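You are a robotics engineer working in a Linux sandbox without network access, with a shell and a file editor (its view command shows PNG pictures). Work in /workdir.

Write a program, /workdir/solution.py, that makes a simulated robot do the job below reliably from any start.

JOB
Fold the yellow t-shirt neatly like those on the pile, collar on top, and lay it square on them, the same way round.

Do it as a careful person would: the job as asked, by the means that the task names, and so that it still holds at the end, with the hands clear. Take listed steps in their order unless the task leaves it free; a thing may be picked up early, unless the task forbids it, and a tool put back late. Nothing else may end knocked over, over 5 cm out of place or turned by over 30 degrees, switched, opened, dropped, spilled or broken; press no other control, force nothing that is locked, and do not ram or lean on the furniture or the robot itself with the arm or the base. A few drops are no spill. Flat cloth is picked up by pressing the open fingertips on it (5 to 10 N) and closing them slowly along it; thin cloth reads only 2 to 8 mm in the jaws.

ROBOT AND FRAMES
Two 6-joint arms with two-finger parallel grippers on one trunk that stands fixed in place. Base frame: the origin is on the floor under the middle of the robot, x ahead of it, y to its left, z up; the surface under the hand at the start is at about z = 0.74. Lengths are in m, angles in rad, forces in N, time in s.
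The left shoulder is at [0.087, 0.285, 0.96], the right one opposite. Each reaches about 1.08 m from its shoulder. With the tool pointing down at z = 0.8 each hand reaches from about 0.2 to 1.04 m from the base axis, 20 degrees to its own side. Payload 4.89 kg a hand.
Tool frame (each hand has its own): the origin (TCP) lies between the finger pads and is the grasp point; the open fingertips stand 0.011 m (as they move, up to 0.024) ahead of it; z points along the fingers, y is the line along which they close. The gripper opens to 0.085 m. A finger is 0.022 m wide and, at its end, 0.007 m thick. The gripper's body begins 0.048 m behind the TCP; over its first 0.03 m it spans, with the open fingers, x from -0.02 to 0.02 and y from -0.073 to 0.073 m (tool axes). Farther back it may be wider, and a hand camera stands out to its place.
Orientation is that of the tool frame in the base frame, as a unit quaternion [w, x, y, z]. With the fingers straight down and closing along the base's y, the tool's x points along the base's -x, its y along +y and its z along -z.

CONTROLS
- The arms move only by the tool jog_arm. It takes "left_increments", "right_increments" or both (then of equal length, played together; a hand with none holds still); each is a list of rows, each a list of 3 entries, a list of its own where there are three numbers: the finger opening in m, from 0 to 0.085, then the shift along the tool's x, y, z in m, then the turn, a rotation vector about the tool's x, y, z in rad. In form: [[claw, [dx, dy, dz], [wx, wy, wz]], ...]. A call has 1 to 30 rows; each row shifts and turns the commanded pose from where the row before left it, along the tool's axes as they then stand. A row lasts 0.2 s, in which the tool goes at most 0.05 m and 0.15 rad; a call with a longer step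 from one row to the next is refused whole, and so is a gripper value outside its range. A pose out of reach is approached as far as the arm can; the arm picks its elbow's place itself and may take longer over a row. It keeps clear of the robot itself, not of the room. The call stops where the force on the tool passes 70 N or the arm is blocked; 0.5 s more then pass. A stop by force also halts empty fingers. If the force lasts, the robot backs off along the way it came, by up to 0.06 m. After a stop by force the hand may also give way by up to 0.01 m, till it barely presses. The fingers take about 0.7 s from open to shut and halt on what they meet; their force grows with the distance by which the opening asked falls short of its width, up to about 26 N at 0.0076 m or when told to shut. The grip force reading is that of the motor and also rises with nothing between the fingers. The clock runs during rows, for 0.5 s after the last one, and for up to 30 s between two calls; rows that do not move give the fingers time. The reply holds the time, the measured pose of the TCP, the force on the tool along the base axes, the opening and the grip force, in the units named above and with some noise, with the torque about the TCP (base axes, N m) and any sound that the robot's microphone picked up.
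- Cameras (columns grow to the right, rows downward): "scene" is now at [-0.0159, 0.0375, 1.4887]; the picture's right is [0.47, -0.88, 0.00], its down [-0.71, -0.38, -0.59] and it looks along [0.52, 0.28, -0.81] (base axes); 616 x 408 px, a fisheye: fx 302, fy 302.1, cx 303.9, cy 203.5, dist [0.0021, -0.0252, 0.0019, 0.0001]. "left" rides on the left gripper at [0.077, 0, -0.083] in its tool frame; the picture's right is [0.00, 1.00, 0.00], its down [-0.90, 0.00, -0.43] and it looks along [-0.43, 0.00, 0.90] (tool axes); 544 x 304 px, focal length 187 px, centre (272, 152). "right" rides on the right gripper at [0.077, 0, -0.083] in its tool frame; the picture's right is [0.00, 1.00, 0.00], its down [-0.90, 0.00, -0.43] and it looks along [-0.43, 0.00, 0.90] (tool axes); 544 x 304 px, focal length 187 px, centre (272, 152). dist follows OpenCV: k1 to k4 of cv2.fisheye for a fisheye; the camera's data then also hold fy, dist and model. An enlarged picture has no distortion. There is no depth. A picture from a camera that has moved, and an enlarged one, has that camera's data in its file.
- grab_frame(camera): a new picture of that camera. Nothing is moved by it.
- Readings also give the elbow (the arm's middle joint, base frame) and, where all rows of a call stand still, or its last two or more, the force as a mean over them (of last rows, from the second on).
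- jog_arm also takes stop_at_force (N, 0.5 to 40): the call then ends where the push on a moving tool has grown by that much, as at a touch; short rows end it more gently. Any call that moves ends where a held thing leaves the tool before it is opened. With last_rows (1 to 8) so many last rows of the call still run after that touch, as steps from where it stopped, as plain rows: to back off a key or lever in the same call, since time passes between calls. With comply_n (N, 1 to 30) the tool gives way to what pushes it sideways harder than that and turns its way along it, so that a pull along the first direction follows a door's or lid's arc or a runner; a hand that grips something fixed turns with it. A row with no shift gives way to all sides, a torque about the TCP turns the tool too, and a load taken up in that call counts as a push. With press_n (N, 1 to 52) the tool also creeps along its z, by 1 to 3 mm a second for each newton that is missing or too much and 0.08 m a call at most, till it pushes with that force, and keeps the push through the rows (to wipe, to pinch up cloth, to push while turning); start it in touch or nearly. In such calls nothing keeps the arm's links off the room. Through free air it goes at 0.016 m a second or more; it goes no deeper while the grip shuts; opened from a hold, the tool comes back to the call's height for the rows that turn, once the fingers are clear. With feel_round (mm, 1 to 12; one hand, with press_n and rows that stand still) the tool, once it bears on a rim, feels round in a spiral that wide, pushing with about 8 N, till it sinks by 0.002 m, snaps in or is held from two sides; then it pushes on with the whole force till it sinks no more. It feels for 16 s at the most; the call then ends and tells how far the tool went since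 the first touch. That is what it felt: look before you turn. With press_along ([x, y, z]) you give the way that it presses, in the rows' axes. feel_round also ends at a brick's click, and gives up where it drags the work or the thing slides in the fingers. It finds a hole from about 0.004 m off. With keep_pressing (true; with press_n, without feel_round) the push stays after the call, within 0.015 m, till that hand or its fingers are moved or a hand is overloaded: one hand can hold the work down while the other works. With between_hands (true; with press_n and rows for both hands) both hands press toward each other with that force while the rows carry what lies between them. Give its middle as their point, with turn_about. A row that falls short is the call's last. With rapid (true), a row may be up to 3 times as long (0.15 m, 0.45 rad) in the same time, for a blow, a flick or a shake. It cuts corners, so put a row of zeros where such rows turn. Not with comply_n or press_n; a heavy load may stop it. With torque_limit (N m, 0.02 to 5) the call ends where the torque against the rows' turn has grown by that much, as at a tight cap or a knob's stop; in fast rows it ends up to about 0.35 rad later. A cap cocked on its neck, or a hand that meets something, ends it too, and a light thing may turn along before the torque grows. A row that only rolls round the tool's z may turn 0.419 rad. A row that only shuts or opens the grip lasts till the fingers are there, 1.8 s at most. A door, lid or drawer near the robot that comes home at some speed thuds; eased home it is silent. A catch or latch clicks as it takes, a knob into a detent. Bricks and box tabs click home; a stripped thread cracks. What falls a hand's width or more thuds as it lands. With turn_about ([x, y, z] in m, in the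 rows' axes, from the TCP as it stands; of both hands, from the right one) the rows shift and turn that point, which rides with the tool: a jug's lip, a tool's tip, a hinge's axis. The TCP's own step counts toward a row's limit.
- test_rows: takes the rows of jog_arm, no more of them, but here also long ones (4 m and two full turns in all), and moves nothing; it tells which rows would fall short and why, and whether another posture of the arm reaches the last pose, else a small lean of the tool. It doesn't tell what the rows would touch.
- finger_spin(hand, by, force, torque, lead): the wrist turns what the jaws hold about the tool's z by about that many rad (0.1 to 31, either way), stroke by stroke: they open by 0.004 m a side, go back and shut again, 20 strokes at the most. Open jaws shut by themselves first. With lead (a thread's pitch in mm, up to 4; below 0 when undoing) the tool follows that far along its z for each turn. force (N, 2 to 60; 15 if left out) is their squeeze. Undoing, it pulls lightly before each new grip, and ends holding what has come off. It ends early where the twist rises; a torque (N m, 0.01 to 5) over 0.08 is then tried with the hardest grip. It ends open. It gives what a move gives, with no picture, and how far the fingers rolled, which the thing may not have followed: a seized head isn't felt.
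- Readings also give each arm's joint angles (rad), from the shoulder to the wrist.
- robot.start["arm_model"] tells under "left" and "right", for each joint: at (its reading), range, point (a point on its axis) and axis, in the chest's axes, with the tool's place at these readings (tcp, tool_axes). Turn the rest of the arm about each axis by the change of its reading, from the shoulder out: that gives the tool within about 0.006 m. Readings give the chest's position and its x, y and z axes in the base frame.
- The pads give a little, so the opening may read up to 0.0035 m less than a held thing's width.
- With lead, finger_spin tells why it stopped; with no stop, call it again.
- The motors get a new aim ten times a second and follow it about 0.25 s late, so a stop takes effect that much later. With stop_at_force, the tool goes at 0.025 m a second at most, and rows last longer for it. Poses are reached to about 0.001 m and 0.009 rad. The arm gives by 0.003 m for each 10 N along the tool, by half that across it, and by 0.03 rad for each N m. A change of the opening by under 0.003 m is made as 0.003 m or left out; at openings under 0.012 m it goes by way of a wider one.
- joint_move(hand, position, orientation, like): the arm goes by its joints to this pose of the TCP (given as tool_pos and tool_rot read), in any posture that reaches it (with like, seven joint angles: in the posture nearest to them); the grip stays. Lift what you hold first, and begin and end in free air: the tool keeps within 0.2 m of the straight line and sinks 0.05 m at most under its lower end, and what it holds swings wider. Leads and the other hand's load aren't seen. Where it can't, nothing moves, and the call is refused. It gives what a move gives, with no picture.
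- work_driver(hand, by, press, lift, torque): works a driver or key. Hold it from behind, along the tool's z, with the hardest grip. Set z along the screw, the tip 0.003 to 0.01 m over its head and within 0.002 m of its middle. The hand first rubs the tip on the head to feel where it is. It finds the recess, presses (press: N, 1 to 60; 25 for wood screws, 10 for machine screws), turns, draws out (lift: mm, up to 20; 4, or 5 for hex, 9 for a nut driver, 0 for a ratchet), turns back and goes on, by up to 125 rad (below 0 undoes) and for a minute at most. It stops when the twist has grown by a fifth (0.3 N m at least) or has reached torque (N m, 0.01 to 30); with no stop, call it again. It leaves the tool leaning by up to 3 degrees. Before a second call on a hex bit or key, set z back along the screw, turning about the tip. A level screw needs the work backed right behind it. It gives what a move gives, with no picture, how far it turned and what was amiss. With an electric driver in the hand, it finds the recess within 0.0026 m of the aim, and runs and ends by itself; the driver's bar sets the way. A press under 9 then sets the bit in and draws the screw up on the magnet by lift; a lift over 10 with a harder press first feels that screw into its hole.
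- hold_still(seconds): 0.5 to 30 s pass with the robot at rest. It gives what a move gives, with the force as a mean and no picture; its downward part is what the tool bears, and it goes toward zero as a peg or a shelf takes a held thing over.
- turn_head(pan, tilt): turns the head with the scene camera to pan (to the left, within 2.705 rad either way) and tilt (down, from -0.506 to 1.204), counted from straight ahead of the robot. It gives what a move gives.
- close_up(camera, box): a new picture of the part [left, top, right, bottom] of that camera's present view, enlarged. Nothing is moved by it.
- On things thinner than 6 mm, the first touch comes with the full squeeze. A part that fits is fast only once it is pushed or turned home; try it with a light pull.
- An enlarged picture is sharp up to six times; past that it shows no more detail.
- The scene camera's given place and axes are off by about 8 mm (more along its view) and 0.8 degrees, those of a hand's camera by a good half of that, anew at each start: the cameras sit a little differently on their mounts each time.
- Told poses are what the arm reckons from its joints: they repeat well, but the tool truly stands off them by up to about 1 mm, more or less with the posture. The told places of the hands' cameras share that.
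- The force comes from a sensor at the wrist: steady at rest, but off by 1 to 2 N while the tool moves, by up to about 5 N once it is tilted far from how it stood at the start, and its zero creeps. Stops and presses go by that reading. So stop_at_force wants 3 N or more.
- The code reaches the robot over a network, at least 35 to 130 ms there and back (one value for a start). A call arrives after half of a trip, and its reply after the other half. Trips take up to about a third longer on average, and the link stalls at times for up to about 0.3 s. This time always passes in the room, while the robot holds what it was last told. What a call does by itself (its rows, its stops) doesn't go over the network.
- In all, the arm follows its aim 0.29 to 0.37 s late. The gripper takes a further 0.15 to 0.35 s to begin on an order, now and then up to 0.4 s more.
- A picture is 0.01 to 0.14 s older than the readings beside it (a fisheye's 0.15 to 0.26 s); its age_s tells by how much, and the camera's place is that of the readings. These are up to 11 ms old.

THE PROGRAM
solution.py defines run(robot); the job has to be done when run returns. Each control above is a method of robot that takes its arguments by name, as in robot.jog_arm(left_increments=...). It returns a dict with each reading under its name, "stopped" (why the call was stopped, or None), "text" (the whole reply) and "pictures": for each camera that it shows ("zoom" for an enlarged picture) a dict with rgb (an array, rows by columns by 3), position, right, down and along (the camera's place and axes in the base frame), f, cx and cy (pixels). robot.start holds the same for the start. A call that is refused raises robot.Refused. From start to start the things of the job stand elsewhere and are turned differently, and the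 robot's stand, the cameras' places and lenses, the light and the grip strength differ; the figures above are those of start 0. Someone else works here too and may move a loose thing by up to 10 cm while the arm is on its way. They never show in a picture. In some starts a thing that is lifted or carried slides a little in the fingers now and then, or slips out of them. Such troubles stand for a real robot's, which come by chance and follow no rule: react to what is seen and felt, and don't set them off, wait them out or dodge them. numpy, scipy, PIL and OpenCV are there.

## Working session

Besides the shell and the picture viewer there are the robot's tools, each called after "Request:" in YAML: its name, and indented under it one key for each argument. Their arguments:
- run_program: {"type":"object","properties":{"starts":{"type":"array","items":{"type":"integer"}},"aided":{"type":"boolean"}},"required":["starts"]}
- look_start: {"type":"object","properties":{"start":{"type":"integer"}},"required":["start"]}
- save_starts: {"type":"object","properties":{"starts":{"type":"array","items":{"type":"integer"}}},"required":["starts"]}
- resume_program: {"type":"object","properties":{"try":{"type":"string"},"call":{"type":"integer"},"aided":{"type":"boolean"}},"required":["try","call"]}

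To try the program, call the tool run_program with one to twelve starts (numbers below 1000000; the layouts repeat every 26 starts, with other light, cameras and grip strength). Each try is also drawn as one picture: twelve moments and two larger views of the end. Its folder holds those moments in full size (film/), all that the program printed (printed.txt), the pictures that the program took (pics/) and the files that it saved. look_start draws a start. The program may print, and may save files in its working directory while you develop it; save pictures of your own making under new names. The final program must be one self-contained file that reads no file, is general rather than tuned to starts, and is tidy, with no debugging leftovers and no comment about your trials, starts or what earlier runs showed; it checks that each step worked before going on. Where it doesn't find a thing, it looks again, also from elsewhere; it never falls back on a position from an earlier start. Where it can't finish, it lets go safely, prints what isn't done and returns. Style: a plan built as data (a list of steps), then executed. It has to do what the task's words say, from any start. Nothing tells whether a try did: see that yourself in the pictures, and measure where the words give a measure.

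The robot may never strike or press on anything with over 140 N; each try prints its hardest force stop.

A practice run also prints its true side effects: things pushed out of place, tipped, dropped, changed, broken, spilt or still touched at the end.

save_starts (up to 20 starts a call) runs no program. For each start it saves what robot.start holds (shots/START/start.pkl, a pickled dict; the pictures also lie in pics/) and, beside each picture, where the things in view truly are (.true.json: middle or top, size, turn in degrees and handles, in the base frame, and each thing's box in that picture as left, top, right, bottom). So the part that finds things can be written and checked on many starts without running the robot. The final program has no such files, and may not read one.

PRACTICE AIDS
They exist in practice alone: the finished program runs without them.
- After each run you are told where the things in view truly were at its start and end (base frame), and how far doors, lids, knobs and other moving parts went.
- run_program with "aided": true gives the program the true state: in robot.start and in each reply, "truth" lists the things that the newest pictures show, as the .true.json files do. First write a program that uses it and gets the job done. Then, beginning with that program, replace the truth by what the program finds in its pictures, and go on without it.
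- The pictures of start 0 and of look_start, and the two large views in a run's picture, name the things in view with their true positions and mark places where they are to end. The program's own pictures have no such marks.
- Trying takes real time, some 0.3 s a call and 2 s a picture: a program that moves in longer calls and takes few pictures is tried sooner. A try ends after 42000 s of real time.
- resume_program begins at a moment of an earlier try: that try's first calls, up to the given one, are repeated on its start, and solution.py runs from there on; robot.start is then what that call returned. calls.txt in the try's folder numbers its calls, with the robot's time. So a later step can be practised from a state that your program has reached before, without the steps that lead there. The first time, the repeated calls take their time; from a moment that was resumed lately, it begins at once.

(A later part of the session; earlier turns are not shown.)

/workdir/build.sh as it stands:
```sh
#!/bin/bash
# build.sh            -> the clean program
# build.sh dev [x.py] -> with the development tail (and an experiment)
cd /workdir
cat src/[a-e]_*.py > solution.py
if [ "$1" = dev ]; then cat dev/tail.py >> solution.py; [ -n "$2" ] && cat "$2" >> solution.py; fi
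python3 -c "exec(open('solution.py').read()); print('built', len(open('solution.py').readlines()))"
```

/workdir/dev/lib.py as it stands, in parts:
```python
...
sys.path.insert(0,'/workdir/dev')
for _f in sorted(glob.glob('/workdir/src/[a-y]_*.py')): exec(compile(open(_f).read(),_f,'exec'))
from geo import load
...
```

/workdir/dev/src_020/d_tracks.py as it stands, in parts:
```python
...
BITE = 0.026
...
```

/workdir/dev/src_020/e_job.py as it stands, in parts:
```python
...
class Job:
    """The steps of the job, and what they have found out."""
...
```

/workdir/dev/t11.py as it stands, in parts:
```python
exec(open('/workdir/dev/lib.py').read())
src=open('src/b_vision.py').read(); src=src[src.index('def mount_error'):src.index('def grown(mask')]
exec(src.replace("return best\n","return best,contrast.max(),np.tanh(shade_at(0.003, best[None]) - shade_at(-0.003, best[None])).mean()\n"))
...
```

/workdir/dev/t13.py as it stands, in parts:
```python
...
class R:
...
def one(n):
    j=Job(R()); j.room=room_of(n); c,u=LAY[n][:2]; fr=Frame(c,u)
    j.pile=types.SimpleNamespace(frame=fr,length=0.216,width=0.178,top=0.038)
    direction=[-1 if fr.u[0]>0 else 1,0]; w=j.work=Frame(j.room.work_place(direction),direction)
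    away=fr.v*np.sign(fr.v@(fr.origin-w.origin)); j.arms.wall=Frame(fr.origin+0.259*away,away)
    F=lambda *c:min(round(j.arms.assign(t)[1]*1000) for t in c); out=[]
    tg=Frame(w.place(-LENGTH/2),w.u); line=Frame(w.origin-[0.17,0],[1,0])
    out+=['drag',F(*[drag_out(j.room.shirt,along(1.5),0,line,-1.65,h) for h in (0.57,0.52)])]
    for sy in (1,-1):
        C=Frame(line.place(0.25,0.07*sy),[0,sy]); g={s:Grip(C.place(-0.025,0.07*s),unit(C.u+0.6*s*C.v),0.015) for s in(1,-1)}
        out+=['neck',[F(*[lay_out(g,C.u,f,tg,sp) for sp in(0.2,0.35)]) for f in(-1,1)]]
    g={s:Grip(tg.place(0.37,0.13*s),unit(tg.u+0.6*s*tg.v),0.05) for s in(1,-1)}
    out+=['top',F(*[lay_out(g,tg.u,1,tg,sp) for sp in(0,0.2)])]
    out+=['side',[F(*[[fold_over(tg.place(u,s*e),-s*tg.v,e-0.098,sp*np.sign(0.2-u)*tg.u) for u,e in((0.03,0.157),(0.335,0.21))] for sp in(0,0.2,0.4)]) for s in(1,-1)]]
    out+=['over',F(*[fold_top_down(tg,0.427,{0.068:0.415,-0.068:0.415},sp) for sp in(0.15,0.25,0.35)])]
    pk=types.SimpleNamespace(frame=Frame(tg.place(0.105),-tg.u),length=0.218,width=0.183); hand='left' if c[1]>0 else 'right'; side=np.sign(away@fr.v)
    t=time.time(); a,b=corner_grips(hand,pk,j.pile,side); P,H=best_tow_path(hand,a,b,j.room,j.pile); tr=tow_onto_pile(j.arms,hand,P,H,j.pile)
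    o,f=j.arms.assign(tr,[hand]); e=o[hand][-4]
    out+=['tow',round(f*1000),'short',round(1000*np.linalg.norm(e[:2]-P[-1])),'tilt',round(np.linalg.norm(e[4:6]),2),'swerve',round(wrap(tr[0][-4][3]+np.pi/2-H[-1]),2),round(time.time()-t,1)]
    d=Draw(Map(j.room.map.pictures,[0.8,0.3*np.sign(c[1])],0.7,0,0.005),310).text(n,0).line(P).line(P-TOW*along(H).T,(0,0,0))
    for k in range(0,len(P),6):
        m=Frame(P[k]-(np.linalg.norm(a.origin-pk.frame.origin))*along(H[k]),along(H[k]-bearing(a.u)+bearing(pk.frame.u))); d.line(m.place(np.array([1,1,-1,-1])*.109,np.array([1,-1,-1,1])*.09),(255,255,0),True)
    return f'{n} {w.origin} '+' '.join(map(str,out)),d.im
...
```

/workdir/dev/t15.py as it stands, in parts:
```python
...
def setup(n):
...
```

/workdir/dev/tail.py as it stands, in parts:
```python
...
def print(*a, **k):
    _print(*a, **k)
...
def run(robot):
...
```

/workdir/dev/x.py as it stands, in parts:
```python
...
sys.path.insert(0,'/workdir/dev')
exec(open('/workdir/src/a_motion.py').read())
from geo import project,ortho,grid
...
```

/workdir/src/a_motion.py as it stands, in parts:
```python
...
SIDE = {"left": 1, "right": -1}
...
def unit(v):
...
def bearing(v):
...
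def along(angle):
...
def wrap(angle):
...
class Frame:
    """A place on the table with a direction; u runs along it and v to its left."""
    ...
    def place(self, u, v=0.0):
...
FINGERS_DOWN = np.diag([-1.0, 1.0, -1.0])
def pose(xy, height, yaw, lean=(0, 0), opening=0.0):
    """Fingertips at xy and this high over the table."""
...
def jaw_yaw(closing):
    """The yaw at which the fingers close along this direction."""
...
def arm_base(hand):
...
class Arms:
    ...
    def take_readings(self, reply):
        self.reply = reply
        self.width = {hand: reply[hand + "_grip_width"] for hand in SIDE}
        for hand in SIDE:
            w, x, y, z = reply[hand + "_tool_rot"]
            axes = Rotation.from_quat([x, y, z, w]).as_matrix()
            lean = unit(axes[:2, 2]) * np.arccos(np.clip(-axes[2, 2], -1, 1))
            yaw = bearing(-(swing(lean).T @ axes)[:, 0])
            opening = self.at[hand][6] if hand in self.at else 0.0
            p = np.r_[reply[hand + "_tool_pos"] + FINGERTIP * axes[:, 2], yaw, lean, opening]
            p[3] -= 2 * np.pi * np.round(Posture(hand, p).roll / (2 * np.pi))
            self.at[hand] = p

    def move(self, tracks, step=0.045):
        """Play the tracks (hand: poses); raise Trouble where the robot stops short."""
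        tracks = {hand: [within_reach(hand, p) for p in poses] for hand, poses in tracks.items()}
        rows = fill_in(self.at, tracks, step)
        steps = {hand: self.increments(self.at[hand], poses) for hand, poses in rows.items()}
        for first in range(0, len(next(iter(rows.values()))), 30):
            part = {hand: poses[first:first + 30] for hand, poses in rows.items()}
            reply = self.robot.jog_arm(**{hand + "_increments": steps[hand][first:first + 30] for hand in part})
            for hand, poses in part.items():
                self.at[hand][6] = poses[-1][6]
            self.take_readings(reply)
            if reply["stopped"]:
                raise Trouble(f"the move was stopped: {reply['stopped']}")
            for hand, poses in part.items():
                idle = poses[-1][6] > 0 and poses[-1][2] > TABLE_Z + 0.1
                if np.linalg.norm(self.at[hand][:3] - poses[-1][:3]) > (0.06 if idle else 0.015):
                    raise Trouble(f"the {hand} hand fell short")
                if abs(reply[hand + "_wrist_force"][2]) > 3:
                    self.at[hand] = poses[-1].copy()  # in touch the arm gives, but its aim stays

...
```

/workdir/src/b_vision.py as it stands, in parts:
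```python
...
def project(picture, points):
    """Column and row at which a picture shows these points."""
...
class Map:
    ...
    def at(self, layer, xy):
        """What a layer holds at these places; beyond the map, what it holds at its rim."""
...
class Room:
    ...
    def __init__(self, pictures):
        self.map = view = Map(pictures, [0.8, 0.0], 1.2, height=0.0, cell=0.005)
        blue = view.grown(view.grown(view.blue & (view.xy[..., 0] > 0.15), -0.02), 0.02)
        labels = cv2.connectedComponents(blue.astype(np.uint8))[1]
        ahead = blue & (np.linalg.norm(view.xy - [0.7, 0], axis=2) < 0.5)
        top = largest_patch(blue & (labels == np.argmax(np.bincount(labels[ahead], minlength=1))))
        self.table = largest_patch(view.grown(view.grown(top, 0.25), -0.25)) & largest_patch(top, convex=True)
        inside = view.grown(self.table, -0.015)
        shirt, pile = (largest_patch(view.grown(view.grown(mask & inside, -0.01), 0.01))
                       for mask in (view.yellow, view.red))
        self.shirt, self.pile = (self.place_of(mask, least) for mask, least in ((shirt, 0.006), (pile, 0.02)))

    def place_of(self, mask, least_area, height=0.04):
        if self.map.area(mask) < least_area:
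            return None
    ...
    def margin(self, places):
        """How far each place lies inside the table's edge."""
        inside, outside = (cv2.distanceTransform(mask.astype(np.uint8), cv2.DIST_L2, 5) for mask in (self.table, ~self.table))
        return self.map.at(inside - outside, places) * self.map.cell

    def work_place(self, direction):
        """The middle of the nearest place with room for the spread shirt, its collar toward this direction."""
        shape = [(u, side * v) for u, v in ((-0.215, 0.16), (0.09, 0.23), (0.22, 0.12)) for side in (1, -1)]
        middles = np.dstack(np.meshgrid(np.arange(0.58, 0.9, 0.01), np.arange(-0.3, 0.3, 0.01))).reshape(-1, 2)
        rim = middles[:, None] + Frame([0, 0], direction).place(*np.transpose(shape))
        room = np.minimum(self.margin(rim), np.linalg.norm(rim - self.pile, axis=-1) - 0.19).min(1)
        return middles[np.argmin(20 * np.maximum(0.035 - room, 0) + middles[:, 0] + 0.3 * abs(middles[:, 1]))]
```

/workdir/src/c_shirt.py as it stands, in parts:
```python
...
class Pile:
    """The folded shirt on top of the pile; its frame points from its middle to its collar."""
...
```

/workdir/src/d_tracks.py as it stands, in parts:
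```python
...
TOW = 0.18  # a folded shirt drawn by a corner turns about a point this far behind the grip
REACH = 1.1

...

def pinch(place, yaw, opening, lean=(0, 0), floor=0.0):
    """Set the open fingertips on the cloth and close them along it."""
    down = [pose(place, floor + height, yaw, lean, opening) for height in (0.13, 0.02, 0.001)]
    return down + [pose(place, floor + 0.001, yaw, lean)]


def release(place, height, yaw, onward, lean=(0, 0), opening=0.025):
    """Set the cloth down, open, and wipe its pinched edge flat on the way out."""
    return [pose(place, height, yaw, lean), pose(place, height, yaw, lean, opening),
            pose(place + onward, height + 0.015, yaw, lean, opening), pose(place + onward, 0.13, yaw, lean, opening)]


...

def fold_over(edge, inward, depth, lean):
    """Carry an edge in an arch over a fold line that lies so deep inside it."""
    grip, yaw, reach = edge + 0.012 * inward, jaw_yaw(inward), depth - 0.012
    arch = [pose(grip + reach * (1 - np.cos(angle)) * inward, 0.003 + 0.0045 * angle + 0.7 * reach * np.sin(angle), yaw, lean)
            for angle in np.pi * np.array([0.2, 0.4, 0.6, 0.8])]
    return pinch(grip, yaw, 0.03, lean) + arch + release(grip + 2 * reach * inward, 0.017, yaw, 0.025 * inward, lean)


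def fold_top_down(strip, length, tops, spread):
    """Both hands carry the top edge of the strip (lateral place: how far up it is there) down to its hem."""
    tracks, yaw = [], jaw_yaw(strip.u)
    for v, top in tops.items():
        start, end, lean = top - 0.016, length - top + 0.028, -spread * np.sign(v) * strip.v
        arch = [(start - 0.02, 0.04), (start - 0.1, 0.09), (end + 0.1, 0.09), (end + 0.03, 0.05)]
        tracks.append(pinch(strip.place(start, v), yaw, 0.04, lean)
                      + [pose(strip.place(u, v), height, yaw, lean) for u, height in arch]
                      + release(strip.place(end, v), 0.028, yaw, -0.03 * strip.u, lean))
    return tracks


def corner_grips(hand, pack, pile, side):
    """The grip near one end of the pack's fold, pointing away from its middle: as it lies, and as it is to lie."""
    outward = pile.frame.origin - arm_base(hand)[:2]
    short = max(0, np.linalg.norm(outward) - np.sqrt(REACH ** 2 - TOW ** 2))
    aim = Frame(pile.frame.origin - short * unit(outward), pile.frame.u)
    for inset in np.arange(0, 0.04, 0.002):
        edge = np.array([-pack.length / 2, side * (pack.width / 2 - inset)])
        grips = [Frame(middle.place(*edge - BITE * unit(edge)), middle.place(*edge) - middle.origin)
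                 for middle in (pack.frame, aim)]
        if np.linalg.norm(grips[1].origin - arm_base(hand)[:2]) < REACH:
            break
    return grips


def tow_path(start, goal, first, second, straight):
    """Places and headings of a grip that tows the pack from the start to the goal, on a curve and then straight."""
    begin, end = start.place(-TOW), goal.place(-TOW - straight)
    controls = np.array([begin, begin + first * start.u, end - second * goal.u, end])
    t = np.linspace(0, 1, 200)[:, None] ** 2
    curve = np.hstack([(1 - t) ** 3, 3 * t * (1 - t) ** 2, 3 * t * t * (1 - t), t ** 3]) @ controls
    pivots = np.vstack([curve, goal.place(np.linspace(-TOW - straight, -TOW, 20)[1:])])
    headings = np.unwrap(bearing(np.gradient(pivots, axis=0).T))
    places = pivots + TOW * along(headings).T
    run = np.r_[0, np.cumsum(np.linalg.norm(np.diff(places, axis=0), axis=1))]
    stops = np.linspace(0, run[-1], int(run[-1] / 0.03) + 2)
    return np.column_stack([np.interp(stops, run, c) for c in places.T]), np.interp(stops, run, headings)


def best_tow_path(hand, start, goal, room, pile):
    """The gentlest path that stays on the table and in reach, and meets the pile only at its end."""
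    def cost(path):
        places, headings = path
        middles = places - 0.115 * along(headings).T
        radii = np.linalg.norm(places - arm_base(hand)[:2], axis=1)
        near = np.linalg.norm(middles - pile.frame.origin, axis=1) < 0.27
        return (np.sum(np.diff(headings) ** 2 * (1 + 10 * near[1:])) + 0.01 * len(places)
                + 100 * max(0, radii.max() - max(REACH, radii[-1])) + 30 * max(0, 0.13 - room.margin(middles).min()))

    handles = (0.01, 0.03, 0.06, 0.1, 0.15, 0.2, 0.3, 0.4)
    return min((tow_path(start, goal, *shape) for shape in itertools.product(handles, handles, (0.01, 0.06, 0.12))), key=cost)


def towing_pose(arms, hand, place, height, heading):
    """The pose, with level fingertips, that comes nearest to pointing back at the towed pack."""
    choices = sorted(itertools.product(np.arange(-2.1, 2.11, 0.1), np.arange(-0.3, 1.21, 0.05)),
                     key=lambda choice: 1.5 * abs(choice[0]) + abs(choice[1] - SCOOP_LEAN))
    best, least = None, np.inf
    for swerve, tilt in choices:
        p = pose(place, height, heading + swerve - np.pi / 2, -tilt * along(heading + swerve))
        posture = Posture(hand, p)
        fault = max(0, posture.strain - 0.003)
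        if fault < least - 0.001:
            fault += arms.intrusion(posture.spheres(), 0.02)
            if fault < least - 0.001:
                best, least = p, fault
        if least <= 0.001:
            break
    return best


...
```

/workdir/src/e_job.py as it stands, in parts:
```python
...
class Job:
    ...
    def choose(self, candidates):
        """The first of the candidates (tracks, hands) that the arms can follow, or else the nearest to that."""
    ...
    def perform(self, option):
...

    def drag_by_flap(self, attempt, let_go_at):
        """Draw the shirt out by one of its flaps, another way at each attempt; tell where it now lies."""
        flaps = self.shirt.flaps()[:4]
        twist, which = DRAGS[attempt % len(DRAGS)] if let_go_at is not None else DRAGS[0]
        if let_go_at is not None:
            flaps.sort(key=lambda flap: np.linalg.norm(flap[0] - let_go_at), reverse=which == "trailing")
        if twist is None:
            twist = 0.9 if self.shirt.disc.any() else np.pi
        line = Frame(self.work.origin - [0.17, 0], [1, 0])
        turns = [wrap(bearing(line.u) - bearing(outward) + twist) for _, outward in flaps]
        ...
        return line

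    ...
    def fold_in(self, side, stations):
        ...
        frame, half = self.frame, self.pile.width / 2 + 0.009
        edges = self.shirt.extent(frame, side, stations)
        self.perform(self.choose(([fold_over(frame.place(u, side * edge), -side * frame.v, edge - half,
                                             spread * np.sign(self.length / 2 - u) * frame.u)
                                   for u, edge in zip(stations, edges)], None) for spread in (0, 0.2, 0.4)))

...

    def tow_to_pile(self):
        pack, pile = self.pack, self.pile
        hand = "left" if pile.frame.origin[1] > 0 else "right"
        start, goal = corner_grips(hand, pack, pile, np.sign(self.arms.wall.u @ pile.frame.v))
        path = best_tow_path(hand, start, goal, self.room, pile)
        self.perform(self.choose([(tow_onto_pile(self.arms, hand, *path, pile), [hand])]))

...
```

```bash
cd /workdir; cat > dev/ed.py <<'EOF'
A,B,C,D,E=['/workdir/src/'+n+'.py' for n in('a_motion','b_vision','c_shirt','d_tracks','e_job')]
def sub(f,a,b):
    s=open(f).read(); assert s.count(a)==1,(f,a,s.count(a)); open(f,'w').write(s.replace(a,b))
def between(f,a,b,new):
    s=open(f).read(); i=s.index(a); j=s.index(b,i) if b else len(s); open(f,'w').write(s[:i]+new+s[j:])
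EOF
python3 - <<'EOF'
exec(open('/workdir/dev/ed.py').read())
between(D,'def pinch(','def release','''def pinch(place, yaw, opening, lean=(0, 0), floor=0.0, hover=0.13):
    """Set the open fingertips on the cloth and close them along it."""
    down = [pose(place, floor + height, yaw, lean, opening) for height in (hover, 0.02, 0.001)]
    return down + [pose(place, floor + 0.001, yaw, lean)]


''')
between(D,'def fold_over(','def fold_top_down','''def fold_over(edge, inward, depth, hover):
    """Carry an edge in an arch over a fold line that lies so deep inside it."""
    grip, yaw, reach = edge + 0.012 * inward, jaw_yaw(inward), depth - 0.012
    arch = [pose(grip + reach * (1 - np.cos(angle)) * inward, 0.003 + 0.0045 * angle + 0.7 * reach * np.sin(angle), yaw)
            for angle in np.pi * np.array([0.2, 0.4, 0.6, 0.8])]
    return pinch(grip, yaw, 0.03, hover=hover) + arch + release(grip + 2 * reach * inward, 0.017, yaw, 0.025 * inward)


''')
sub(E,'''        self.perform(self.choose(([fold_over(frame.place(u, side * edge), -side * frame.v, edge - half,
                                             spread * np.sign(self.length / 2 - u) * frame.u)
                                   for u, edge in zip(stations, edges)], None) for spread in (0, 0.2, 0.4)))''','''        self.perform(self.choose(([fold_over(frame.place(u, side * edge), -side * frame.v, edge - half, hover)
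                                   for u, edge in zip(stations, edges)], None) for hover in (0.13, 0.08, 0.04)))''')
sub(B,"(0.09, 0.23), (0.22, 0.12)","(0.09, 0.2), (0.22, 0.12)")
between(D,'def corner_grips','def tow_path','''def edge_grip(pack, middle, angle):
    """The grip on the pack's edge at this angle from its collar, pointing outward, were its middle at this frame."""
    way = along(angle)
    radius = np.min(np.array([pack.length, pack.width]) / 2 / abs(way))
    return Frame(middle.place(*(radius - BITE) * way), along(bearing(middle.u) + angle))


''')
between(D,'def best_tow_path','def towing_pose','''def best_tow_path(hand, pack, pile, side, room):
    """The gentlest path, for a grip near one end of the pack's fold, that stays on the table and in reach."""
    base = arm_base(hand)[:2]

    def overreach(path):
        return max(0, np.linalg.norm(path[0] - base, axis=1).max() - REACH)

    def cost(path):
        places, headings = path
        middles = places - 0.115 * along(headings).T
        near = np.linalg.norm(middles - pile.frame.origin, axis=1) < 0.27
        return (np.sum(np.diff(headings) ** 2 * (1 + 10 * near[1:])) + 0.01 * len(places)
                + 100 * overreach(path) + 30 * max(0, 0.13 - room.margin(middles).min()))

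    handles, paths = (0.01, 0.03, 0.06, 0.1, 0.15, 0.2, 0.3, 0.4), []
    diagonal = bearing([-pack.length, side * pack.width])
    for short, slant in itertools.product(np.arange(0, 0.025, 0.004), (0, 0.07, -0.07, 0.14, -0.14, 0.21, -0.21)):
        aim = Frame(pile.frame.origin + short * unit(base - pile.frame.origin), pile.frame.u)
        start, goal = (edge_grip(pack, middle, diagonal + slant) for middle in (pack.frame, aim))
        paths.append(min((tow_path(start, goal, *shape) for shape in itertools.product(handles, handles, (0.01, 0.06, 0.12))),
                         key=cost))
        if overreach(paths[-1]) < 0.002:
            break
    return min(paths, key=overreach)


''')
sub(D,"REACH = 1.1","REACH = 1.098")
sub(E,'''        start, goal = corner_grips(hand, pack, pile, np.sign(self.arms.wall.u @ pile.frame.v))
        path = best_tow_path(hand, start, goal, self.room, pile)
''','''        path = best_tow_path(hand, pack, pile, np.sign(self.arms.wall.u @ pile.frame.v), self.room)
''')
sub(B,'''        self.shirt, self.pile = (self.place_of(mask, least) for mask, least in ((shirt, 0.006), (pile, 0.02)))
''','''        self.shirt, self.pile = (self.place_of(mask, least) for mask, least in ((shirt, 0.006), (pile, 0.02)))
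        self.inset = np.subtract(*(cv2.distanceTransform(mask.astype(np.uint8), cv2.DIST_L2, 5)
                                   for mask in (self.table, ~self.table))) * view.cell
''')
sub(B,'''        inside, outside = (cv2.distanceTransform(mask.astype(np.uint8), cv2.DIST_L2, 5) for mask in (self.table, ~self.table))
        return self.map.at(inside - outside, places) * self.map.cell
''','''        return self.map.at(self.inset, places)
''')
T='/workdir/dev/t13.py'
sub(T,"e-0.098,sp*np.sign(0.2-u)*tg.u) for u,e in((0.03,0.157),(0.335,0.21))] for sp in(0,0.2,0.4)])","e-0.098,sp) for u,e in((0.03,0.157),(0.335,0.21))] for sp in(0.13,0.08,0.04)])")
sub(T,"a,b=corner_grips(hand,pk,j.pile,side); P,H=best_tow_path(hand,a,b,j.room,j.pile);","P,H=best_tow_path(hand,pk,j.pile,side,j.room); a=Frame(P[0],along(H[0])); mid=P[-1]-np.linalg.norm(a.origin-pk.frame.origin)*along(H[-1]);")
sub(T,"round(1000*np.linalg.norm(e[:2]-P[-1]))","round(1000*np.linalg.norm(mid-c)),'angle',round(wrap(H[-1]-bearing(u)),2)")
EOF
time python3 dev/t13.py 0 2 7 8 10 12 14 19 21 25
```

```text
0 [0.75 0.  ] drag 0 neck [0, 0] neck [0, 0] top 0 side [0, 0] over 0 tow 3 short 0 angle -2.44 tilt 0.85 swerve -0.1 0.1
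2 [ 0.66 -0.07] drag 0 neck [0, 0] neck [0, 0] top 0 side [0, 0] over 0 tow 12 short 24 angle -2.44 tilt 1.05 swerve -1.8 3.0
7 [0.75 0.13] drag 0 neck [0, 0] neck [0, 0] top 0 side [0, 6] over 0 tow 0 short 0 angle -2.44 tilt 0.0 swerve 0.0 0.3
8 [0.67 0.06] drag 0 neck [0, 0] neck [0, 0] top 0 side [0, 0] over 0 tow 8 short 4 angle -2.37 tilt 1.08 swerve -1.7 2.1
10 [0.67 0.01] drag 0 neck [0, 0] neck [0, 0] top 0 side [0, 0] over 0 tow 10 short 12 angle -2.37 tilt 1.05 swerve -1.8 2.2
12 [ 0.76 -0.13] drag 0 neck [0, 0] neck [0, 0] top 0 side [13, 0] over 0 tow 3 short 0 angle -2.44 tilt 0.85 swerve -0.1 0.1
14 [0.58 0.  ] drag 0 neck [0, 0] neck [0, 0] top 0 side [0, 0] over 0 tow 0 short 0 angle -2.44 tilt 0.04 swerve 0.0 0.2
19 [0.66 0.15] drag 0 neck [0, 0] neck [0, 0] top 0 side [0, 0] over 0 tow 5 short 0 angle -2.3 tilt 1.08 swerve -1.7 1.8
21 [0.58 0.  ] drag 0 neck [0, 0] neck [0, 0] top 0 side [0, 0] over 0 tow 0 short 0 angle -2.44 tilt 0.3 swerve 0.0 0.1
25 [0.58 0.  ] drag 0 neck [0, 0] neck [0, 0] top 0 side [0, 0] over 0 tow 0 short 0 angle -2.44 tilt 0.21 swerve 0.0 0.1
real	0m14.881s
user	0m26.262s
sys	0m0.119s
```

```bash
cd /workdir; cat > dev/e5.py <<'EOF'
ROUNDS, SETBACKS = 8, 0
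def lenient(step):
    def action(job, *a):
        try: return step.action(job, *a)
        except Trouble as t: print('LENIENT', step.name, t)
    return step._replace(action=action)
PLAN = [lenient(s) if s.name in ('check the strip', 'check the folded shirt') else s for s in PLAN]
EOF
./build.sh dev dev/e5.py; cp -r src dev/src_024; cat dev/dry.py | head -50
```

```text
built 1286
"""kinematic dry run: pictures are rendered from nothing, so only for syntax"""
import ast,sys; ast.parse(open('/workdir/solution.py').read()); exec(open('/workdir/solution.py').read()); print('ok')
```

```bash
cd /workdir; cat dev/mine.py; ls runs/023_start26 runs/023_start29; ls runs/009_start29; grep -l "check_side" runs/02*/log.txt | head
```

```text
"""annotated thumbnails of every look of a run: mine.py run [first last] ; cached in dev/cache"""
exec(open('/workdir/dev/lib.py').read())
import pickle,re
from numpy import array
def looks(run):
    out={}; cur=None
    for l in open(run+'/log.txt'):
        m=re.match(r'\[ *\d+\] LOOK (\d+)',l)
        if m: cur=int(m.group(1)); out[cur]={'file':glob.glob(f'{run}/look{cur:02d}_*.pkl')[0],'act':None,'note':''}
        elif cur and 'PERFORM' in l and out[cur]['act'] is None: out[cur]['act']=eval(re.sub(r'\s+',' ',l.split('PERFORM')[1]))
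        elif cur and 'PRINT' in l: out[cur]['note']+=l.split(':')[-1].strip()[:28]
    return out
def shirt_of(D,half=0.4):
    v=Map(D['pictures'],D['middle'],half,D['args'][1]); cloth=v.yellow
    if True:
        top=largest_patch(v.grown(v.grown(v.blue,0.2),-0.2)); cloth=cloth&v.grown(top|~v.seen,0.02)
    return Shirt(v,largest_patch(cloth))
if __name__=='__main__':
    run=sys.argv[1]; a,b=(int(x) for x in sys.argv[2:4]) if len(sys.argv)>3 else (0,999); ims=[]
    for k,L in looks(run).items():
        if not a<=k<=b: continue
        D=pickle.load(open(L['file'],'rb')); s=shirt_of(D); C=s.collar()
        d=Draw(Map(D['pictures'],D['middle'],0.28),236); t=D['tee']
        if t: d.dot(t['neck'],(0,0,255),2); [d.dot(p,(0,128,0) if j<2 else (255,0,255),2) for j,p in enumerate(t['own_corners'])]
        d.text(f"{k} {t and t['lies_open']}",0)
        if C:
            S=Spread(s,C.frame); d.line([s.outline[C.ends[1]],s.outline[C.ends[-1]]],(255,0,0)); d.text(f"{'up' if C.face_up else 'dn'} {'free %.1f'%S.flaw() if S.drawn_out else ''}",1)
        for h,p in (L['act'] or {}).items(): d.dot(p[:2],(255,0,0),3)
        if L['note']: d.text(L['note'],13)
        ims.append(d)
    sheet(ims,8)
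runs/023_start26:
calls.txt
film
film.png
log.txt
look02_spread.pkl
look03_spread.pkl
look04_spread.pkl
pics
pile01.pkl
printed.txt
solution.py
v01_pile.png
v02_spread.png
v03_spread.png
v04_spread.png

runs/023_start29:
calls.txt
film
film.png
log.txt
look02_spread.pkl
look03_spread.pkl
look04_spread.pkl
pics
pile01.pkl
printed.txt
solution.py
v01_pile.png
v02_spread.png
v03_spread.png
v04_spread.png
calls.txt
film
film.png
log.txt
pics
printed.txt
solution.py
v01_one.png
v02_two.png
v03_halfway.png
v04_half.png
v05_drag4.png
v06_drag5.png
v07_drag23.png
v08_drag23s.png
v09_drag27.png
v10_drag27s.png
v11_drag30.png
v12_drag30s.png
v13_drag33.png
v14_drag33s.png
v15_pile.png
```

```bash
cd /workdir; cat > dev/mock.py <<'EOF'
"""smoke test: a kinematic robot and drawn pictures. mock.py layout"""
exec(open('/workdir/dev/t15.py').read().split("if __name__")[0])
class Mock:
    Refused=KeyError
    def __init__(s):
        s.P={h:np.array([0.5,0.3*SIDE[h],1.0]) for h in SIDE}; s.R={h:FINGERS_DOWN.copy() for h in SIDE}; s.w={h:0.085 for h in SIDE}; s.t=0; s.start=s.reply(); s.shape=None; s.pile=None
    def reply(s):
        r={'stopped':None}
        for h in SIDE:
            x,y,z,w=Rotation.from_matrix(s.R[h]).as_quat(); r.update({h+'_tool_pos':s.P[h].copy(),h+'_tool_rot':[w,x,y,z],h+'_grip_width':max(s.w[h],0.004),h+'_wrist_force':[0,0,0]})
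        return r
    def jog_arm(s,**k):
        for key,rows in k.items():
            h=key.split('_')[0]; assert 1<=len(rows)<=30
            for o,d,w in rows:
                assert np.linalg.norm(d)<=0.05 and np.linalg.norm(w)<=0.15 and 0<=o<=0.085,(o,d,w)
                s.P[h]+=s.R[h]@d; s.R[h]=s.R[h]@Rotation.from_rotvec(w).as_matrix(); s.w[h]=o
        s.t+=0.2*len(rows)+0.6; return s.reply()
    def close_up(s,camera,box):
        N=1400; pic=dict(position=np.array([0.75,0,20.74]),right=[0,-1,0],down=[-1,0,0],along=[0,0,-1],f=20/0.0016,cx=N/2,cy=N/2)
        im=np.full((N,N,3),(110,150,200),np.uint8)
        px=lambda p:np.round(np.column_stack(project(pic,np.c_[p,np.full(len(p),0.744)]))).astype(np.int32)
        for poly,col,lines in (s.pile,s.shape):
            cv2.fillPoly(im,[px(poly)],col)
            for l in lines: cv2.polylines(im,[px(l)],False,tuple(c//2 for c in col),1)
        im=(im+np.random.normal(0,2,im.shape)).clip(0,255).astype(np.uint8)
        return {'pictures':{'zoom':{**pic,'rgb':im}}}
sw=np.linspace(-1,1,15); Y=(220,180,40)
def tee(f,sides={1:0,-1:0}):
    def half(s): return [(0,.157*s),(.27,.157*s),(.29,.24*s),(.37,.25*s),(.40,.135*s)] if not sides[s] else [(0,.092*s),(.412,.092*s)]
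    pts=half(-1)+[(.427-.018*(1-t*t),.051*t) for t in sw]+half(1)[::-1]
    return f.place(*np.transpose(pts)),Y,[f.place(.413-.018*(1-sw*sw),.055*sw)]
def rect(f,L,W,col): return f.place(np.array([1,1,-1,-1])*L/2,np.array([1,-1,-1,1])*W/2),col,[f.place(L/2-(0.045+r)*(1-sw*sw),(0.045+r*.8)*sw) for r in(0,0.015)]
n=int(sys.argv[1]); j0,tg=setup(n); m=Mock(); m.pile=rect(j0.pile.frame,.216,.178,(200,70,60)); m.shape=rect(Frame(j0.room.shirt,[1,.4]),.3,.12,Y)
Job.sight_cameras=lambda s:None
def survey(s): s.room=j0.room
Job.survey=survey; Pile.height_by_parallax=lambda *a:0.038
def after(name,f):
    g=getattr(Job,name)
    def h(s,*a):
        r=g(s,*a); f(s,r,*a); print(name,'t=%.0f'%m.t); return r
    setattr(Job,name,h)
def set_(x): m.shape=x
after('drag_by_flap',lambda s,r,*a:set_(tee(Frame(s.work.origin+[0,.2],[0,-1]))))
after('lay',lambda s,r,*a:r and set_(tee(r)))
done={1:0,-1:0}
after('fold_in',lambda s,r,side,st:(done.update({side:1}),set_(tee(tg,done))))
PLAN=[s._replace(action=lambda j,*a,s=s:(s.action(j,*a),print('  ',s.name,'t=%.0f'%m.t),
   set_(rect(Frame(tg.place(.105),-tg.u),.218,.184,Y)) if s.action.__name__=='fold_top' else set_(rect(j0.pile.frame,.218,.184,Y)) if s.action.__name__=='tow_to_pile' else 0)) for s in PLAN]
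SPREAD=PLAN[3]; run(m)
EOF
for n in 3 14 2; do python3 dev/mock.py $n; done
```

```text
Traceback (most recent call last):
  File "/workdir/dev/mock.py", line 50, in <module>
    SPREAD=PLAN[3]; run(m)
                    ~~~^^^
  File "/workdir/src/e_job.py", line 369, in run
    step.action(job, *step.arguments)
    ~~~~~~~~~~~^^^^^^^^^^^^^^^^^^^^^^
  File "/workdir/dev/mock.py", line 48, in <lambda>
    PLAN=[s._replace(action=lambda j,*a,s=s:(s.action(j,*a),print('  ',s.name,'t=%.0f'%m.t),
                                             ~~~~~~~~^^^^^^
  File "/workdir/src/e_job.py", line 23, in sight_cameras
    p, picture = self.arms.at[hand], self.robot.grab_frame(camera=hand)["pictures"][hand]
                                     ^^^^^^^^^^^^^^^^^^^^^
AttributeError: 'Mock' object has no attribute 'grab_frame'
Traceback (most recent call last):
  File "/workdir/dev/mock.py", line 50, in <module>
    SPREAD=PLAN[3]; run(m)
                    ~~~^^^
  File "/workdir/src/e_job.py", line 369, in run
    step.action(job, *step.arguments)
    ~~~~~~~~~~~^^^^^^^^^^^^^^^^^^^^^^
  File "/workdir/dev/mock.py", line 48, in <lambda>
    PLAN=[s._replace(action=lambda j,*a,s=s:(s.action(j,*a),print('  ',s.name,'t=%.0f'%m.t),
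                                             ~~~~~~~~^^^^^^
  File "/workdir/src/e_job.py", line 23, in sight_cameras
    p, picture = self.arms.at[hand], self.robot.grab_frame(camera=hand)["pictures"][hand]
                                     ^^^^^^^^^^^^^^^^^^^^^
AttributeError: 'Mock' object has no attribute 'grab_frame'
Traceback (most recent call last):
  File "/workdir/dev/mock.py", line 50, in <module>
    SPREAD=PLAN[3]; run(m)
                    ~~~^^^
  File "/workdir/src/e_job.py", line 369, in run
    step.action(job, *step.arguments)
    ~~~~~~~~~~~^^^^^^^^^^^^^^^^^^^^^^
  File "/workdir/dev/mock.py", line 48, in <lambda>
    PLAN=[s._replace(action=lambda j,*a,s=s:(s.action(j,*a),print('  ',s.name,'t=%.0f'%m.t),
                                             ~~~~~~~~^^^^^^
  File "/workdir/src/e_job.py", line 23, in sight_cameras
    p, picture = self.arms.at[hand], self.robot.grab_frame(camera=hand)["pictures"][hand]
                                     ^^^^^^^^^^^^^^^^^^^^^
AttributeError: 'Mock' object has no attribute 'grab_frame'
```

```bash
cd /workdir; sed -i 's/^SPREAD=PLAN\[3\]; run(m)/SPREAD=PLAN[3]; PLAN[0]=Step("s",Job.sight_cameras); PLAN[1]=Step("s",survey); run(m)/' dev/mock.py; for n in 3 14 2; do python3 dev/mock.py $n 2>&1 | tail -25; done
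```

```text
   measure the pile t=3
drag_by_flap t=22
lay t=48
   spread the shirt flat and face down t=53
fold_in t=61
   fold the left side in t=61
   check the left fold t=68
fold_in t=76
   fold the right side in t=76
   check the right fold t=84
   check the strip t=84
   fold the collar down to the hem t=92
   look at the pile again t=96
   check the folded shirt t=99
   draw it onto the pile t=114
Offset [ 0.001  0.001 -0.002  0.219  0.183  0.156]
   check that it lies square on the pile t=116
   take the hands clear t=119
Done: the folded shirt lies on the pile.
   measure the pile t=4
drag_by_flap t=23
lay t=48
   spread the shirt flat and face down t=53
fold_in t=65
   fold the left side in t=65
   check the left fold t=70
fold_in t=77
   fold the right side in t=77
   check the right fold t=81
   check the strip t=81
   fold the collar down to the hem t=89
   look at the pile again t=94
   check the folded shirt t=97
   draw it onto the pile t=111
Offset [-0.     0.001  0.001  0.221  0.183  0.206]
   check that it lies square on the pile t=113
   take the hands clear t=117
Done: the folded shirt lies on the pile.
   measure the pile t=5
drag_by_flap t=22
lay t=45
   spread the shirt flat and face down t=50
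fold_in t=59
   fold the left side in t=59
   check the left fold t=67
fold_in t=75
   fold the right side in t=75
   check the right fold t=80
   check the strip t=80
   fold the collar down to the hem t=88
   look at the pile again t=92
   check the folded shirt t=95
   draw it onto the pile t=118
Offset [ 0.001  0.001 -0.003  0.218  0.183  0.178]
   check that it lies square on the pile t=122
   take the hands clear t=125
Done: the folded shirt lies on the pile.
```

Request:
run_program:
  starts: [26,27,28,29,31,33,38,40,41,45,47,50]
  aided: true

```text
start 26: the program ran to its end; ended at 204 s after 96 calls; force stops 0; side effects: none; picture: runs/024_start26/film.png
truly, at the start (base frame, m): yellow t-shirt middle [0.766, 0.18, 0.774], its own corners (two of the hem, then the upper outer ends) [[0.749, 0.148, 0.741], [0.75, 0.207, 0.741], [0.722, 0.27, 0.741], [0.817, 0.136, 0.741]], the middle of its top edge [0.763, 0.211, 0.803], 18% lying open
truly, at the end (base frame, m): yellow t-shirt middle [0.75, -0.004, 0.746], its own corners (two of the hem, then the upper outer ends) [[0.969, 0.142, 0.756], [0.966, -0.136, 0.753], [0.656, -0.201, 0.741], [0.663, 0.154, 0.741]], the middle of its top edge [0.558, -0.002, 0.742], 86% lying open; folded red t-shirt middle [0.695, -0.515, 0.771], turned -89.0 degrees; folded teal t-shirt middle [0.705, -0.511, 0.75], turned -91.0 degrees
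While spreading the shirt: the fingers closed on nothing.
While spreading the shirt: the fingers closed on nothing.
While spreading the shirt: the fingers closed on nothing.
While spreading the shirt: the fingers closed on nothing.
Could not spread the shirt flat and face down: the shirt would not lie flat.
Not done: spread the shirt flat and face down; fold the left side in; check the left fold; fold the right side in; check the right fold; check the strip; fold the collar down to the hem; look at the pile again; check the folded shirt; draw it onto the pile; check that it lies square on the pile; take the hands clear.

start 27: the program ran to its end; ended at 223 s after 101 calls; force stops 0; side effects: none; picture: runs/024_start27/film.png
truly, at the start (base frame, m): yellow t-shirt middle [0.523, 0.015, 0.774], its own corners (two of the hem, then the upper outer ends) [[0.492, -0.005, 0.741], [0.521, 0.047, 0.741], [0.525, 0.115, 0.741], [0.547, -0.047, 0.741]], the middle of its top edge [0.534, 0.044, 0.803], 17% lying open
truly, at the end (base frame, m): yellow t-shirt middle [0.442, -0.655, 0.792], its own corners (two of the hem, then the upper outer ends) [[0.55, -0.598, 0.797], [0.561, -0.675, 0.792], [0.467, -0.614, 0.787], [0.394, -0.635, 0.786]], the middle of its top edge [0.541, -0.661, 0.788], 30% lying open; folded red t-shirt middle [0.445, -0.665, 0.771], turned -89.0 degrees
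Offset [0.012 0.005 0.064 0.213 0.2   0.76 ]
Done: the folded shirt lies on the pile.

start 28: the program ran to its end; ended at 197 s after 92 calls; force stops 0; side effects: none; picture: runs/024_start28/film.png
truly, at the start (base frame, m): yellow t-shirt middle [0.696, -0.197, 0.774], its own corners (two of the hem, then the upper outer ends) [[0.702, -0.233, 0.741], [0.667, -0.185, 0.741], [0.606, -0.153, 0.741], [0.763, -0.201, 0.741]], the middle of its top edge [0.675, -0.175, 0.803], 17% lying open
truly, at the end (base frame, m): yellow t-shirt middle [0.634, -0.099, 0.748], its own corners (two of the hem, then the upper outer ends) [[0.857, -0.046, 0.751], [0.841, -0.118, 0.76], [0.57, -0.118, 0.745], [0.536, -0.137, 0.768]], the middle of its top edge [0.444, -0.099, 0.742], 54% lying open
Could not fold the collar down to the hem: the fingers closed on nothing.
Not done: fold the collar down to the hem; look at the pile again; check the folded shirt; draw it onto the pile; check that it lies square on the pile; take the hands clear.

start 29: the program ran to its end; ended at 221 s after 99 calls; force stops 0; side effects: none; picture: runs/024_start29/film.png
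truly, at the start (base frame, m): yellow t-shirt middle [0.593, 0.069, 0.774], its own corners (two of the hem, then the upper outer ends) [[0.576, 0.036, 0.741], [0.576, 0.096, 0.741], [0.546, 0.158, 0.741], [0.644, 0.026, 0.741]], the middle of its top edge [0.589, 0.1, 0.803], 17% lying open
truly, at the end (base frame, m): yellow t-shirt middle [0.533, 0.0, 0.747], its own corners (two of the hem, then the upper outer ends) [[0.745, 0.16, 0.743], [0.745, -0.151, 0.752], [0.451, -0.241, 0.75], [0.464, 0.223, 0.741]], the middle of its top edge [0.406, -0.014, 0.743], 81% lying open
Could not spread the shirt flat and face down: the shirt would not lie flat.
Not done: spread the shirt flat and face down; fold the left side in; check the left fold; fold the right side in; check the right fold; check the strip; fold the collar down to the hem; look at the pile again; check the folded shirt; draw it onto the pile; check that it lies square on the pile; take the hands clear.

start 31: the program ran to its end; ended at 228 s after 102 calls; force stops 0; side effects: none; picture: runs/024_start31/film.png
truly, at the start (base frame, m): yellow t-shirt middle [0.656, -0.02, 0.774], its own corners (two of the hem, then the upper outer ends) [[0.635, -0.051, 0.741], [0.642, 0.008, 0.741], [0.62, 0.073, 0.741], [0.702, -0.069, 0.741]], the middle of its top edge [0.655, 0.01, 0.803], 18% lying open
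truly, at the end (base frame, m): yellow t-shirt middle [0.582, -0.705, 0.793], its own corners (two of the hem, then the upper outer ends) [[0.701, -0.656, 0.794], [0.698, -0.721, 0.794], [0.579, -0.67, 0.798], [0.556, -0.688, 0.789]], the middle of its top edge [0.676, -0.722, 0.79], 29% lying open
Offset [0.005 0.004 0.016 0.212 0.191 0.462]
Done: the folded shirt lies on the pile.

start 33: the program ran to its end; ended at 201 s after 90 calls; force stops 0; side effects: none; picture: runs/024_start33/film.png
truly, at the start (base frame, m): yellow t-shirt middle [0.717, 0.376, 0.774], its own corners (two of the hem, then the upper outer ends) [[0.691, 0.35, 0.741], [0.709, 0.406, 0.741], [0.699, 0.474, 0.741], [0.753, 0.319, 0.741]], the middle of its top edge [0.722, 0.406, 0.803], 18% lying open
truly, at the end (base frame, m): yellow t-shirt middle [0.779, 0.125, 0.753], its own corners (two of the hem, then the upper outer ends) [[0.621, 0.152, 0.742], [0.731, 0.159, 0.744], [1.012, 0.133, 0.741], [0.597, 0.152, 0.772]], the middle of its top edge [0.844, 0.209, 0.742], 37% lying open
While spreading the shirt: the fingers closed on nothing.
While spreading the shirt: the fingers closed on nothing.
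While spreading the shirt: the fingers closed on nothing.
While spreading the shirt: the fingers closed on nothing.
While spreading the shirt: the fingers closed on nothing.
While spreading the shirt: the fingers closed on nothing.
Could not spread the shirt flat and face down: the shirt would not lie flat.
Not done: spread the shirt flat and face down; fold the left side in; check the left fold; fold the right side in; check the right fold; check the strip; fold the collar down to the hem; look at the pile again; check the folded shirt; draw it onto the pile; check that it lies square on the pile; take the hands clear.

start 38: the program ran to its end; ended at 256 s after 95 calls; force stops 0; side effects: none; picture: runs/024_start38/film.png
truly, at the start (base frame, m): yellow t-shirt middle [0.701, -0.233, 0.774], its own corners (two of the hem, then the upper outer ends) [[0.683, -0.265, 0.741], [0.684, -0.206, 0.741], [0.656, -0.143, 0.741], [0.751, -0.277, 0.741]], the middle of its top edge [0.697, -0.202, 0.803], 18% lying open
truly, at the end (base frame, m): yellow t-shirt middle [0.742, -0.162, 0.746], its own corners (two of the hem, then the upper outer ends) [[0.959, -0.024, 0.745], [0.954, -0.319, 0.755], [0.723, -0.232, 0.741], [0.657, 0.051, 0.75]], the middle of its top edge [0.545, -0.152, 0.742], 81% lying open
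Could not spread the shirt flat and face down: the shirt would not lie flat.
Not done: spread the shirt flat and face down; fold the left side in; check the left fold; fold the right side in; check the right fold; check the strip; fold the collar down to the hem; look at the pile again; check the folded shirt; draw it onto the pile; check that it lies square on the pile; take the hands clear.

start 40: the program ran to its end; ended at 205 s after 89 calls; force stops 0; side effects: none; picture: runs/024_start40/film.png
truly, at the start (base frame, m): yellow t-shirt middle [0.729, 0.1, 0.774], its own corners (two of the hem, then the upper outer ends) [[0.758, 0.123, 0.741], [0.734, 0.068, 0.741], [0.737, 0.0, 0.741], [0.7, 0.159, 0.741]], the middle of its top edge [0.721, 0.07, 0.803], 17% lying open
truly, at the end (base frame, m): yellow t-shirt middle [0.572, 0.011, 0.754], its own corners (two of the hem, then the upper outer ends) [[0.862, -0.002, 0.75], [0.651, 0.007, 0.741], [0.354, 0.001, 0.741], [0.547, 0.038, 0.741]], the middle of its top edge [0.438, -0.006, 0.743], 41% lying open
While spreading the shirt: the fingers closed on nothing.
Could not spread the shirt flat and face down: the shirt would not lie flat.
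Not done: spread the shirt flat and face down; fold the left side in; check the left fold; fold the right side in; check the right fold; check the strip; fold the collar down to the hem; look at the pile again; check the folded shirt; draw it onto the pile; check that it lies square on the pile; take the hands clear.

start 41: the program ran to its end; ended at 192 s after 89 calls; force stops 0; side effects: none; picture: runs/024_start41/film.png
truly, at the start (base frame, m): yellow t-shirt middle [0.46, 0.12, 0.774], its own corners (two of the hem, then the upper outer ends) [[0.451, 0.084, 0.741], [0.438, 0.142, 0.741], [0.396, 0.197, 0.741], [0.52, 0.089, 0.741]], the middle of its top edge [0.45, 0.149, 0.803], 17% lying open
truly, at the end (base frame, m): yellow t-shirt middle [0.435, -0.555, 0.793], its own corners (two of the hem, then the upper outer ends) [[0.551, -0.486, 0.79], [0.547, -0.569, 0.793], [0.431, -0.566, 0.786], [0.396, -0.516, 0.812]], the middle of its top edge [0.532, -0.559, 0.794], 29% lying open; folded red t-shirt middle [0.445, -0.565, 0.771], turned -89.0 degrees; folded teal t-shirt middle [0.455, -0.561, 0.75], turned -91.0 degrees
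Offset [0.006 0.008 0.085 0.214 0.189 0.452]
Done: the folded shirt lies on the pile.

start 45: the program ran to its end; ended at 198 s after 86 calls; force stops 0; side effects: none; picture: runs/024_start45/film.png
truly, at the start (base frame, m): yellow t-shirt middle [0.676, -0.003, 0.774], its own corners (two of the hem, then the upper outer ends) [[0.677, -0.04, 0.741], [0.648, 0.012, 0.741], [0.593, 0.052, 0.741], [0.742, -0.016, 0.741]], the middle of its top edge [0.658, 0.022, 0.803], 17% lying open
truly, at the end (base frame, m): yellow t-shirt middle [0.679, 0.134, 0.75], its own corners (two of the hem, then the upper outer ends) [[0.488, 0.144, 0.742], [0.655, 0.135, 0.742], [0.915, 0.142, 0.741], [0.498, 0.17, 0.772]], the middle of its top edge [0.745, 0.229, 0.742], 43% lying open
While spreading the shirt: the fingers closed on nothing.
While spreading the shirt: the fingers closed on nothing.
While spreading the shirt: the fingers closed on nothing.
While spreading the shirt: the fingers closed on nothing.
While spreading the shirt: the fingers closed on nothing.
While spreading the shirt: the fingers closed on nothing.
Could not spread the shirt flat and face down: the shirt would not lie flat.
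Not done: spread the shirt flat and face down; fold the left side in; check the left fold; fold the right side in; check the right fold; check the strip; fold the collar down to the hem; look at the pile again; check the folded shirt; draw it onto the pile; check that it lies square on the pile; take the hands clear.

start 47: the program ran to its end; ended at 219 s after 90 calls; force stops 0; side effects: none; picture: runs/024_start47/film.png
truly, at the start (base frame, m): yellow t-shirt middle [0.649, 0.107, 0.774], its own corners (two of the hem, then the upper outer ends) [[0.666, 0.139, 0.741], [0.665, 0.08, 0.741], [0.693, 0.017, 0.741], [0.598, 0.151, 0.741]], the middle of its top edge [0.652, 0.076, 0.803], 18% lying open
truly, at the end (base frame, m): yellow t-shirt middle [0.715, 0.705, 0.793], its own corners (two of the hem, then the upper outer ends) [[0.618, 0.667, 0.79], [0.607, 0.719, 0.788], [0.72, 0.709, 0.792], [0.725, 0.738, 0.793]], the middle of its top edge [0.611, 0.696, 0.791], 27% lying open
Offset [0.002 0.008 0.084 0.21  0.185 0.311]
Done: the folded shirt lies on the pile.

start 50: the program ran to its end; ended at 212 s after 96 calls; force stops 0; side effects: none; picture: runs/024_start50/film.png
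truly, at the start (base frame, m): yellow t-shirt middle [0.463, -0.004, 0.774], its own corners (two of the hem, then the upper outer ends) [[0.44, -0.033, 0.741], [0.452, 0.026, 0.741], [0.435, 0.092, 0.741], [0.504, -0.056, 0.741]], the middle of its top edge [0.465, 0.027, 0.803], 17% lying open
truly, at the end (base frame, m): yellow t-shirt middle [0.381, -0.606, 0.795], its own corners (two of the hem, then the upper outer ends) [[0.484, -0.573, 0.791], [0.485, -0.622, 0.795], [0.376, -0.586, 0.798], [0.39, -0.639, 0.791]], the middle of its top edge [0.475, -0.61, 0.8], 28% lying open; folded red t-shirt middle [0.395, -0.615, 0.771], turned -89.0 degrees; folded teal t-shirt middle [0.405, -0.611, 0.75], turned -91.0 degrees
Offset [-0.002  0.008  0.036  0.211  0.185  0.293]
Done: the folded shirt lies on the pile.
```

```bash
cd /workdir; cat dev/rows.py dev/vs.py; python3 dev/rows.py 024 170 'look*' 0 11
```

```text
"""one row of looks a start: rows.py RUN [size] [pattern] [first run] [count]"""
__name__='x'; exec(open('/workdir/dev/mine.py').read())
size=int(sys.argv[2]) if len(sys.argv)>2 else 220; pat=sys.argv[3] if len(sys.argv)>3 else 'spread|flat'; rows=[]
runs=sorted(glob.glob(f'runs/{sys.argv[1]}_*'),key=lambda r:int(r.split('start')[1]))
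if len(sys.argv)>4: runs=runs[int(sys.argv[4]):][:int(sys.argv[5])]
for run in runs:
    if not os.path.exists(run+'/log.txt'): continue
    row=[]
    for k,L in looks(run).items():
        if not re.search(pat,L['file']) or k==2: continue
        D=pickle.load(open(L['file'],'rb')); d=Draw(Map(D['pictures'],D['middle'],0.29,D['args'][1]),size); t=D['tee']
        if t: d.dot(t['neck'],(0,0,255),2); [d.dot(p,(0,128,0) if j<2 else (255,0,255),2) for j,p in enumerate(t['own_corners'])]
        d.text(f"{run.split('start')[1]}/{k} {t['lies_open'] if t else ''}",0)
        for h,p in (L['act'] or {}).items(): d.dot(p[:2],(255,0,0),2)
        if L['note']: d.text(L['note'],size//16-2)
        row.append(d.im)
    if row: rows.append(row[:1900//size])
n=max(map(len,rows)); sheet([i for r in rows for i in r+[np.zeros_like(r[0])]*(n-len(r))],n)
import sys,cv2,numpy as np,glob
# vs.py height cols pattern run...   (one or more rows for each run; cols=0: one row per run)
H=int(sys.argv[1]);cols=int(sys.argv[2]);pat=sys.argv[3];rows=[];allims=[]
for r in sys.argv[4:]:
    ims=[]
    for f in sorted(sum([glob.glob(f'{r}/{p}.png') for p in pat.split(',')],[])):
        a=cv2.imread(f);s=H/a.shape[0]
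        if a.shape[1]==544 and a.shape[0]==304: a=a[:,90:-90]
        a=cv2.resize(a,(int(a.shape[1]*s),H),interpolation=cv2.INTER_AREA if s<1 else cv2.INTER_CUBIC)
        t=f.replace('runs/','').replace('/pics','').replace('.png','').replace('start','s')
        cv2.putText(a,t,(4,14),0,0.45,(0,0,0),3);cv2.putText(a,t,(4,14),0,0.45,(255,255,255),1);ims.append(a)
    if cols: allims+=ims
    elif ims: rows.append(np.hstack(ims))
if cols: rows=[np.hstack(allims[i:i+cols]) for i in range(0,len(allims),cols)]
W=max(r.shape[1] for r in rows)
g=np.vstack([np.pad(r,((0,0),(0,W-r.shape[1]),(0,0))) for r in rows])
cv2.imwrite('/workdir/dev/v.png',g);print(g.shape)
```

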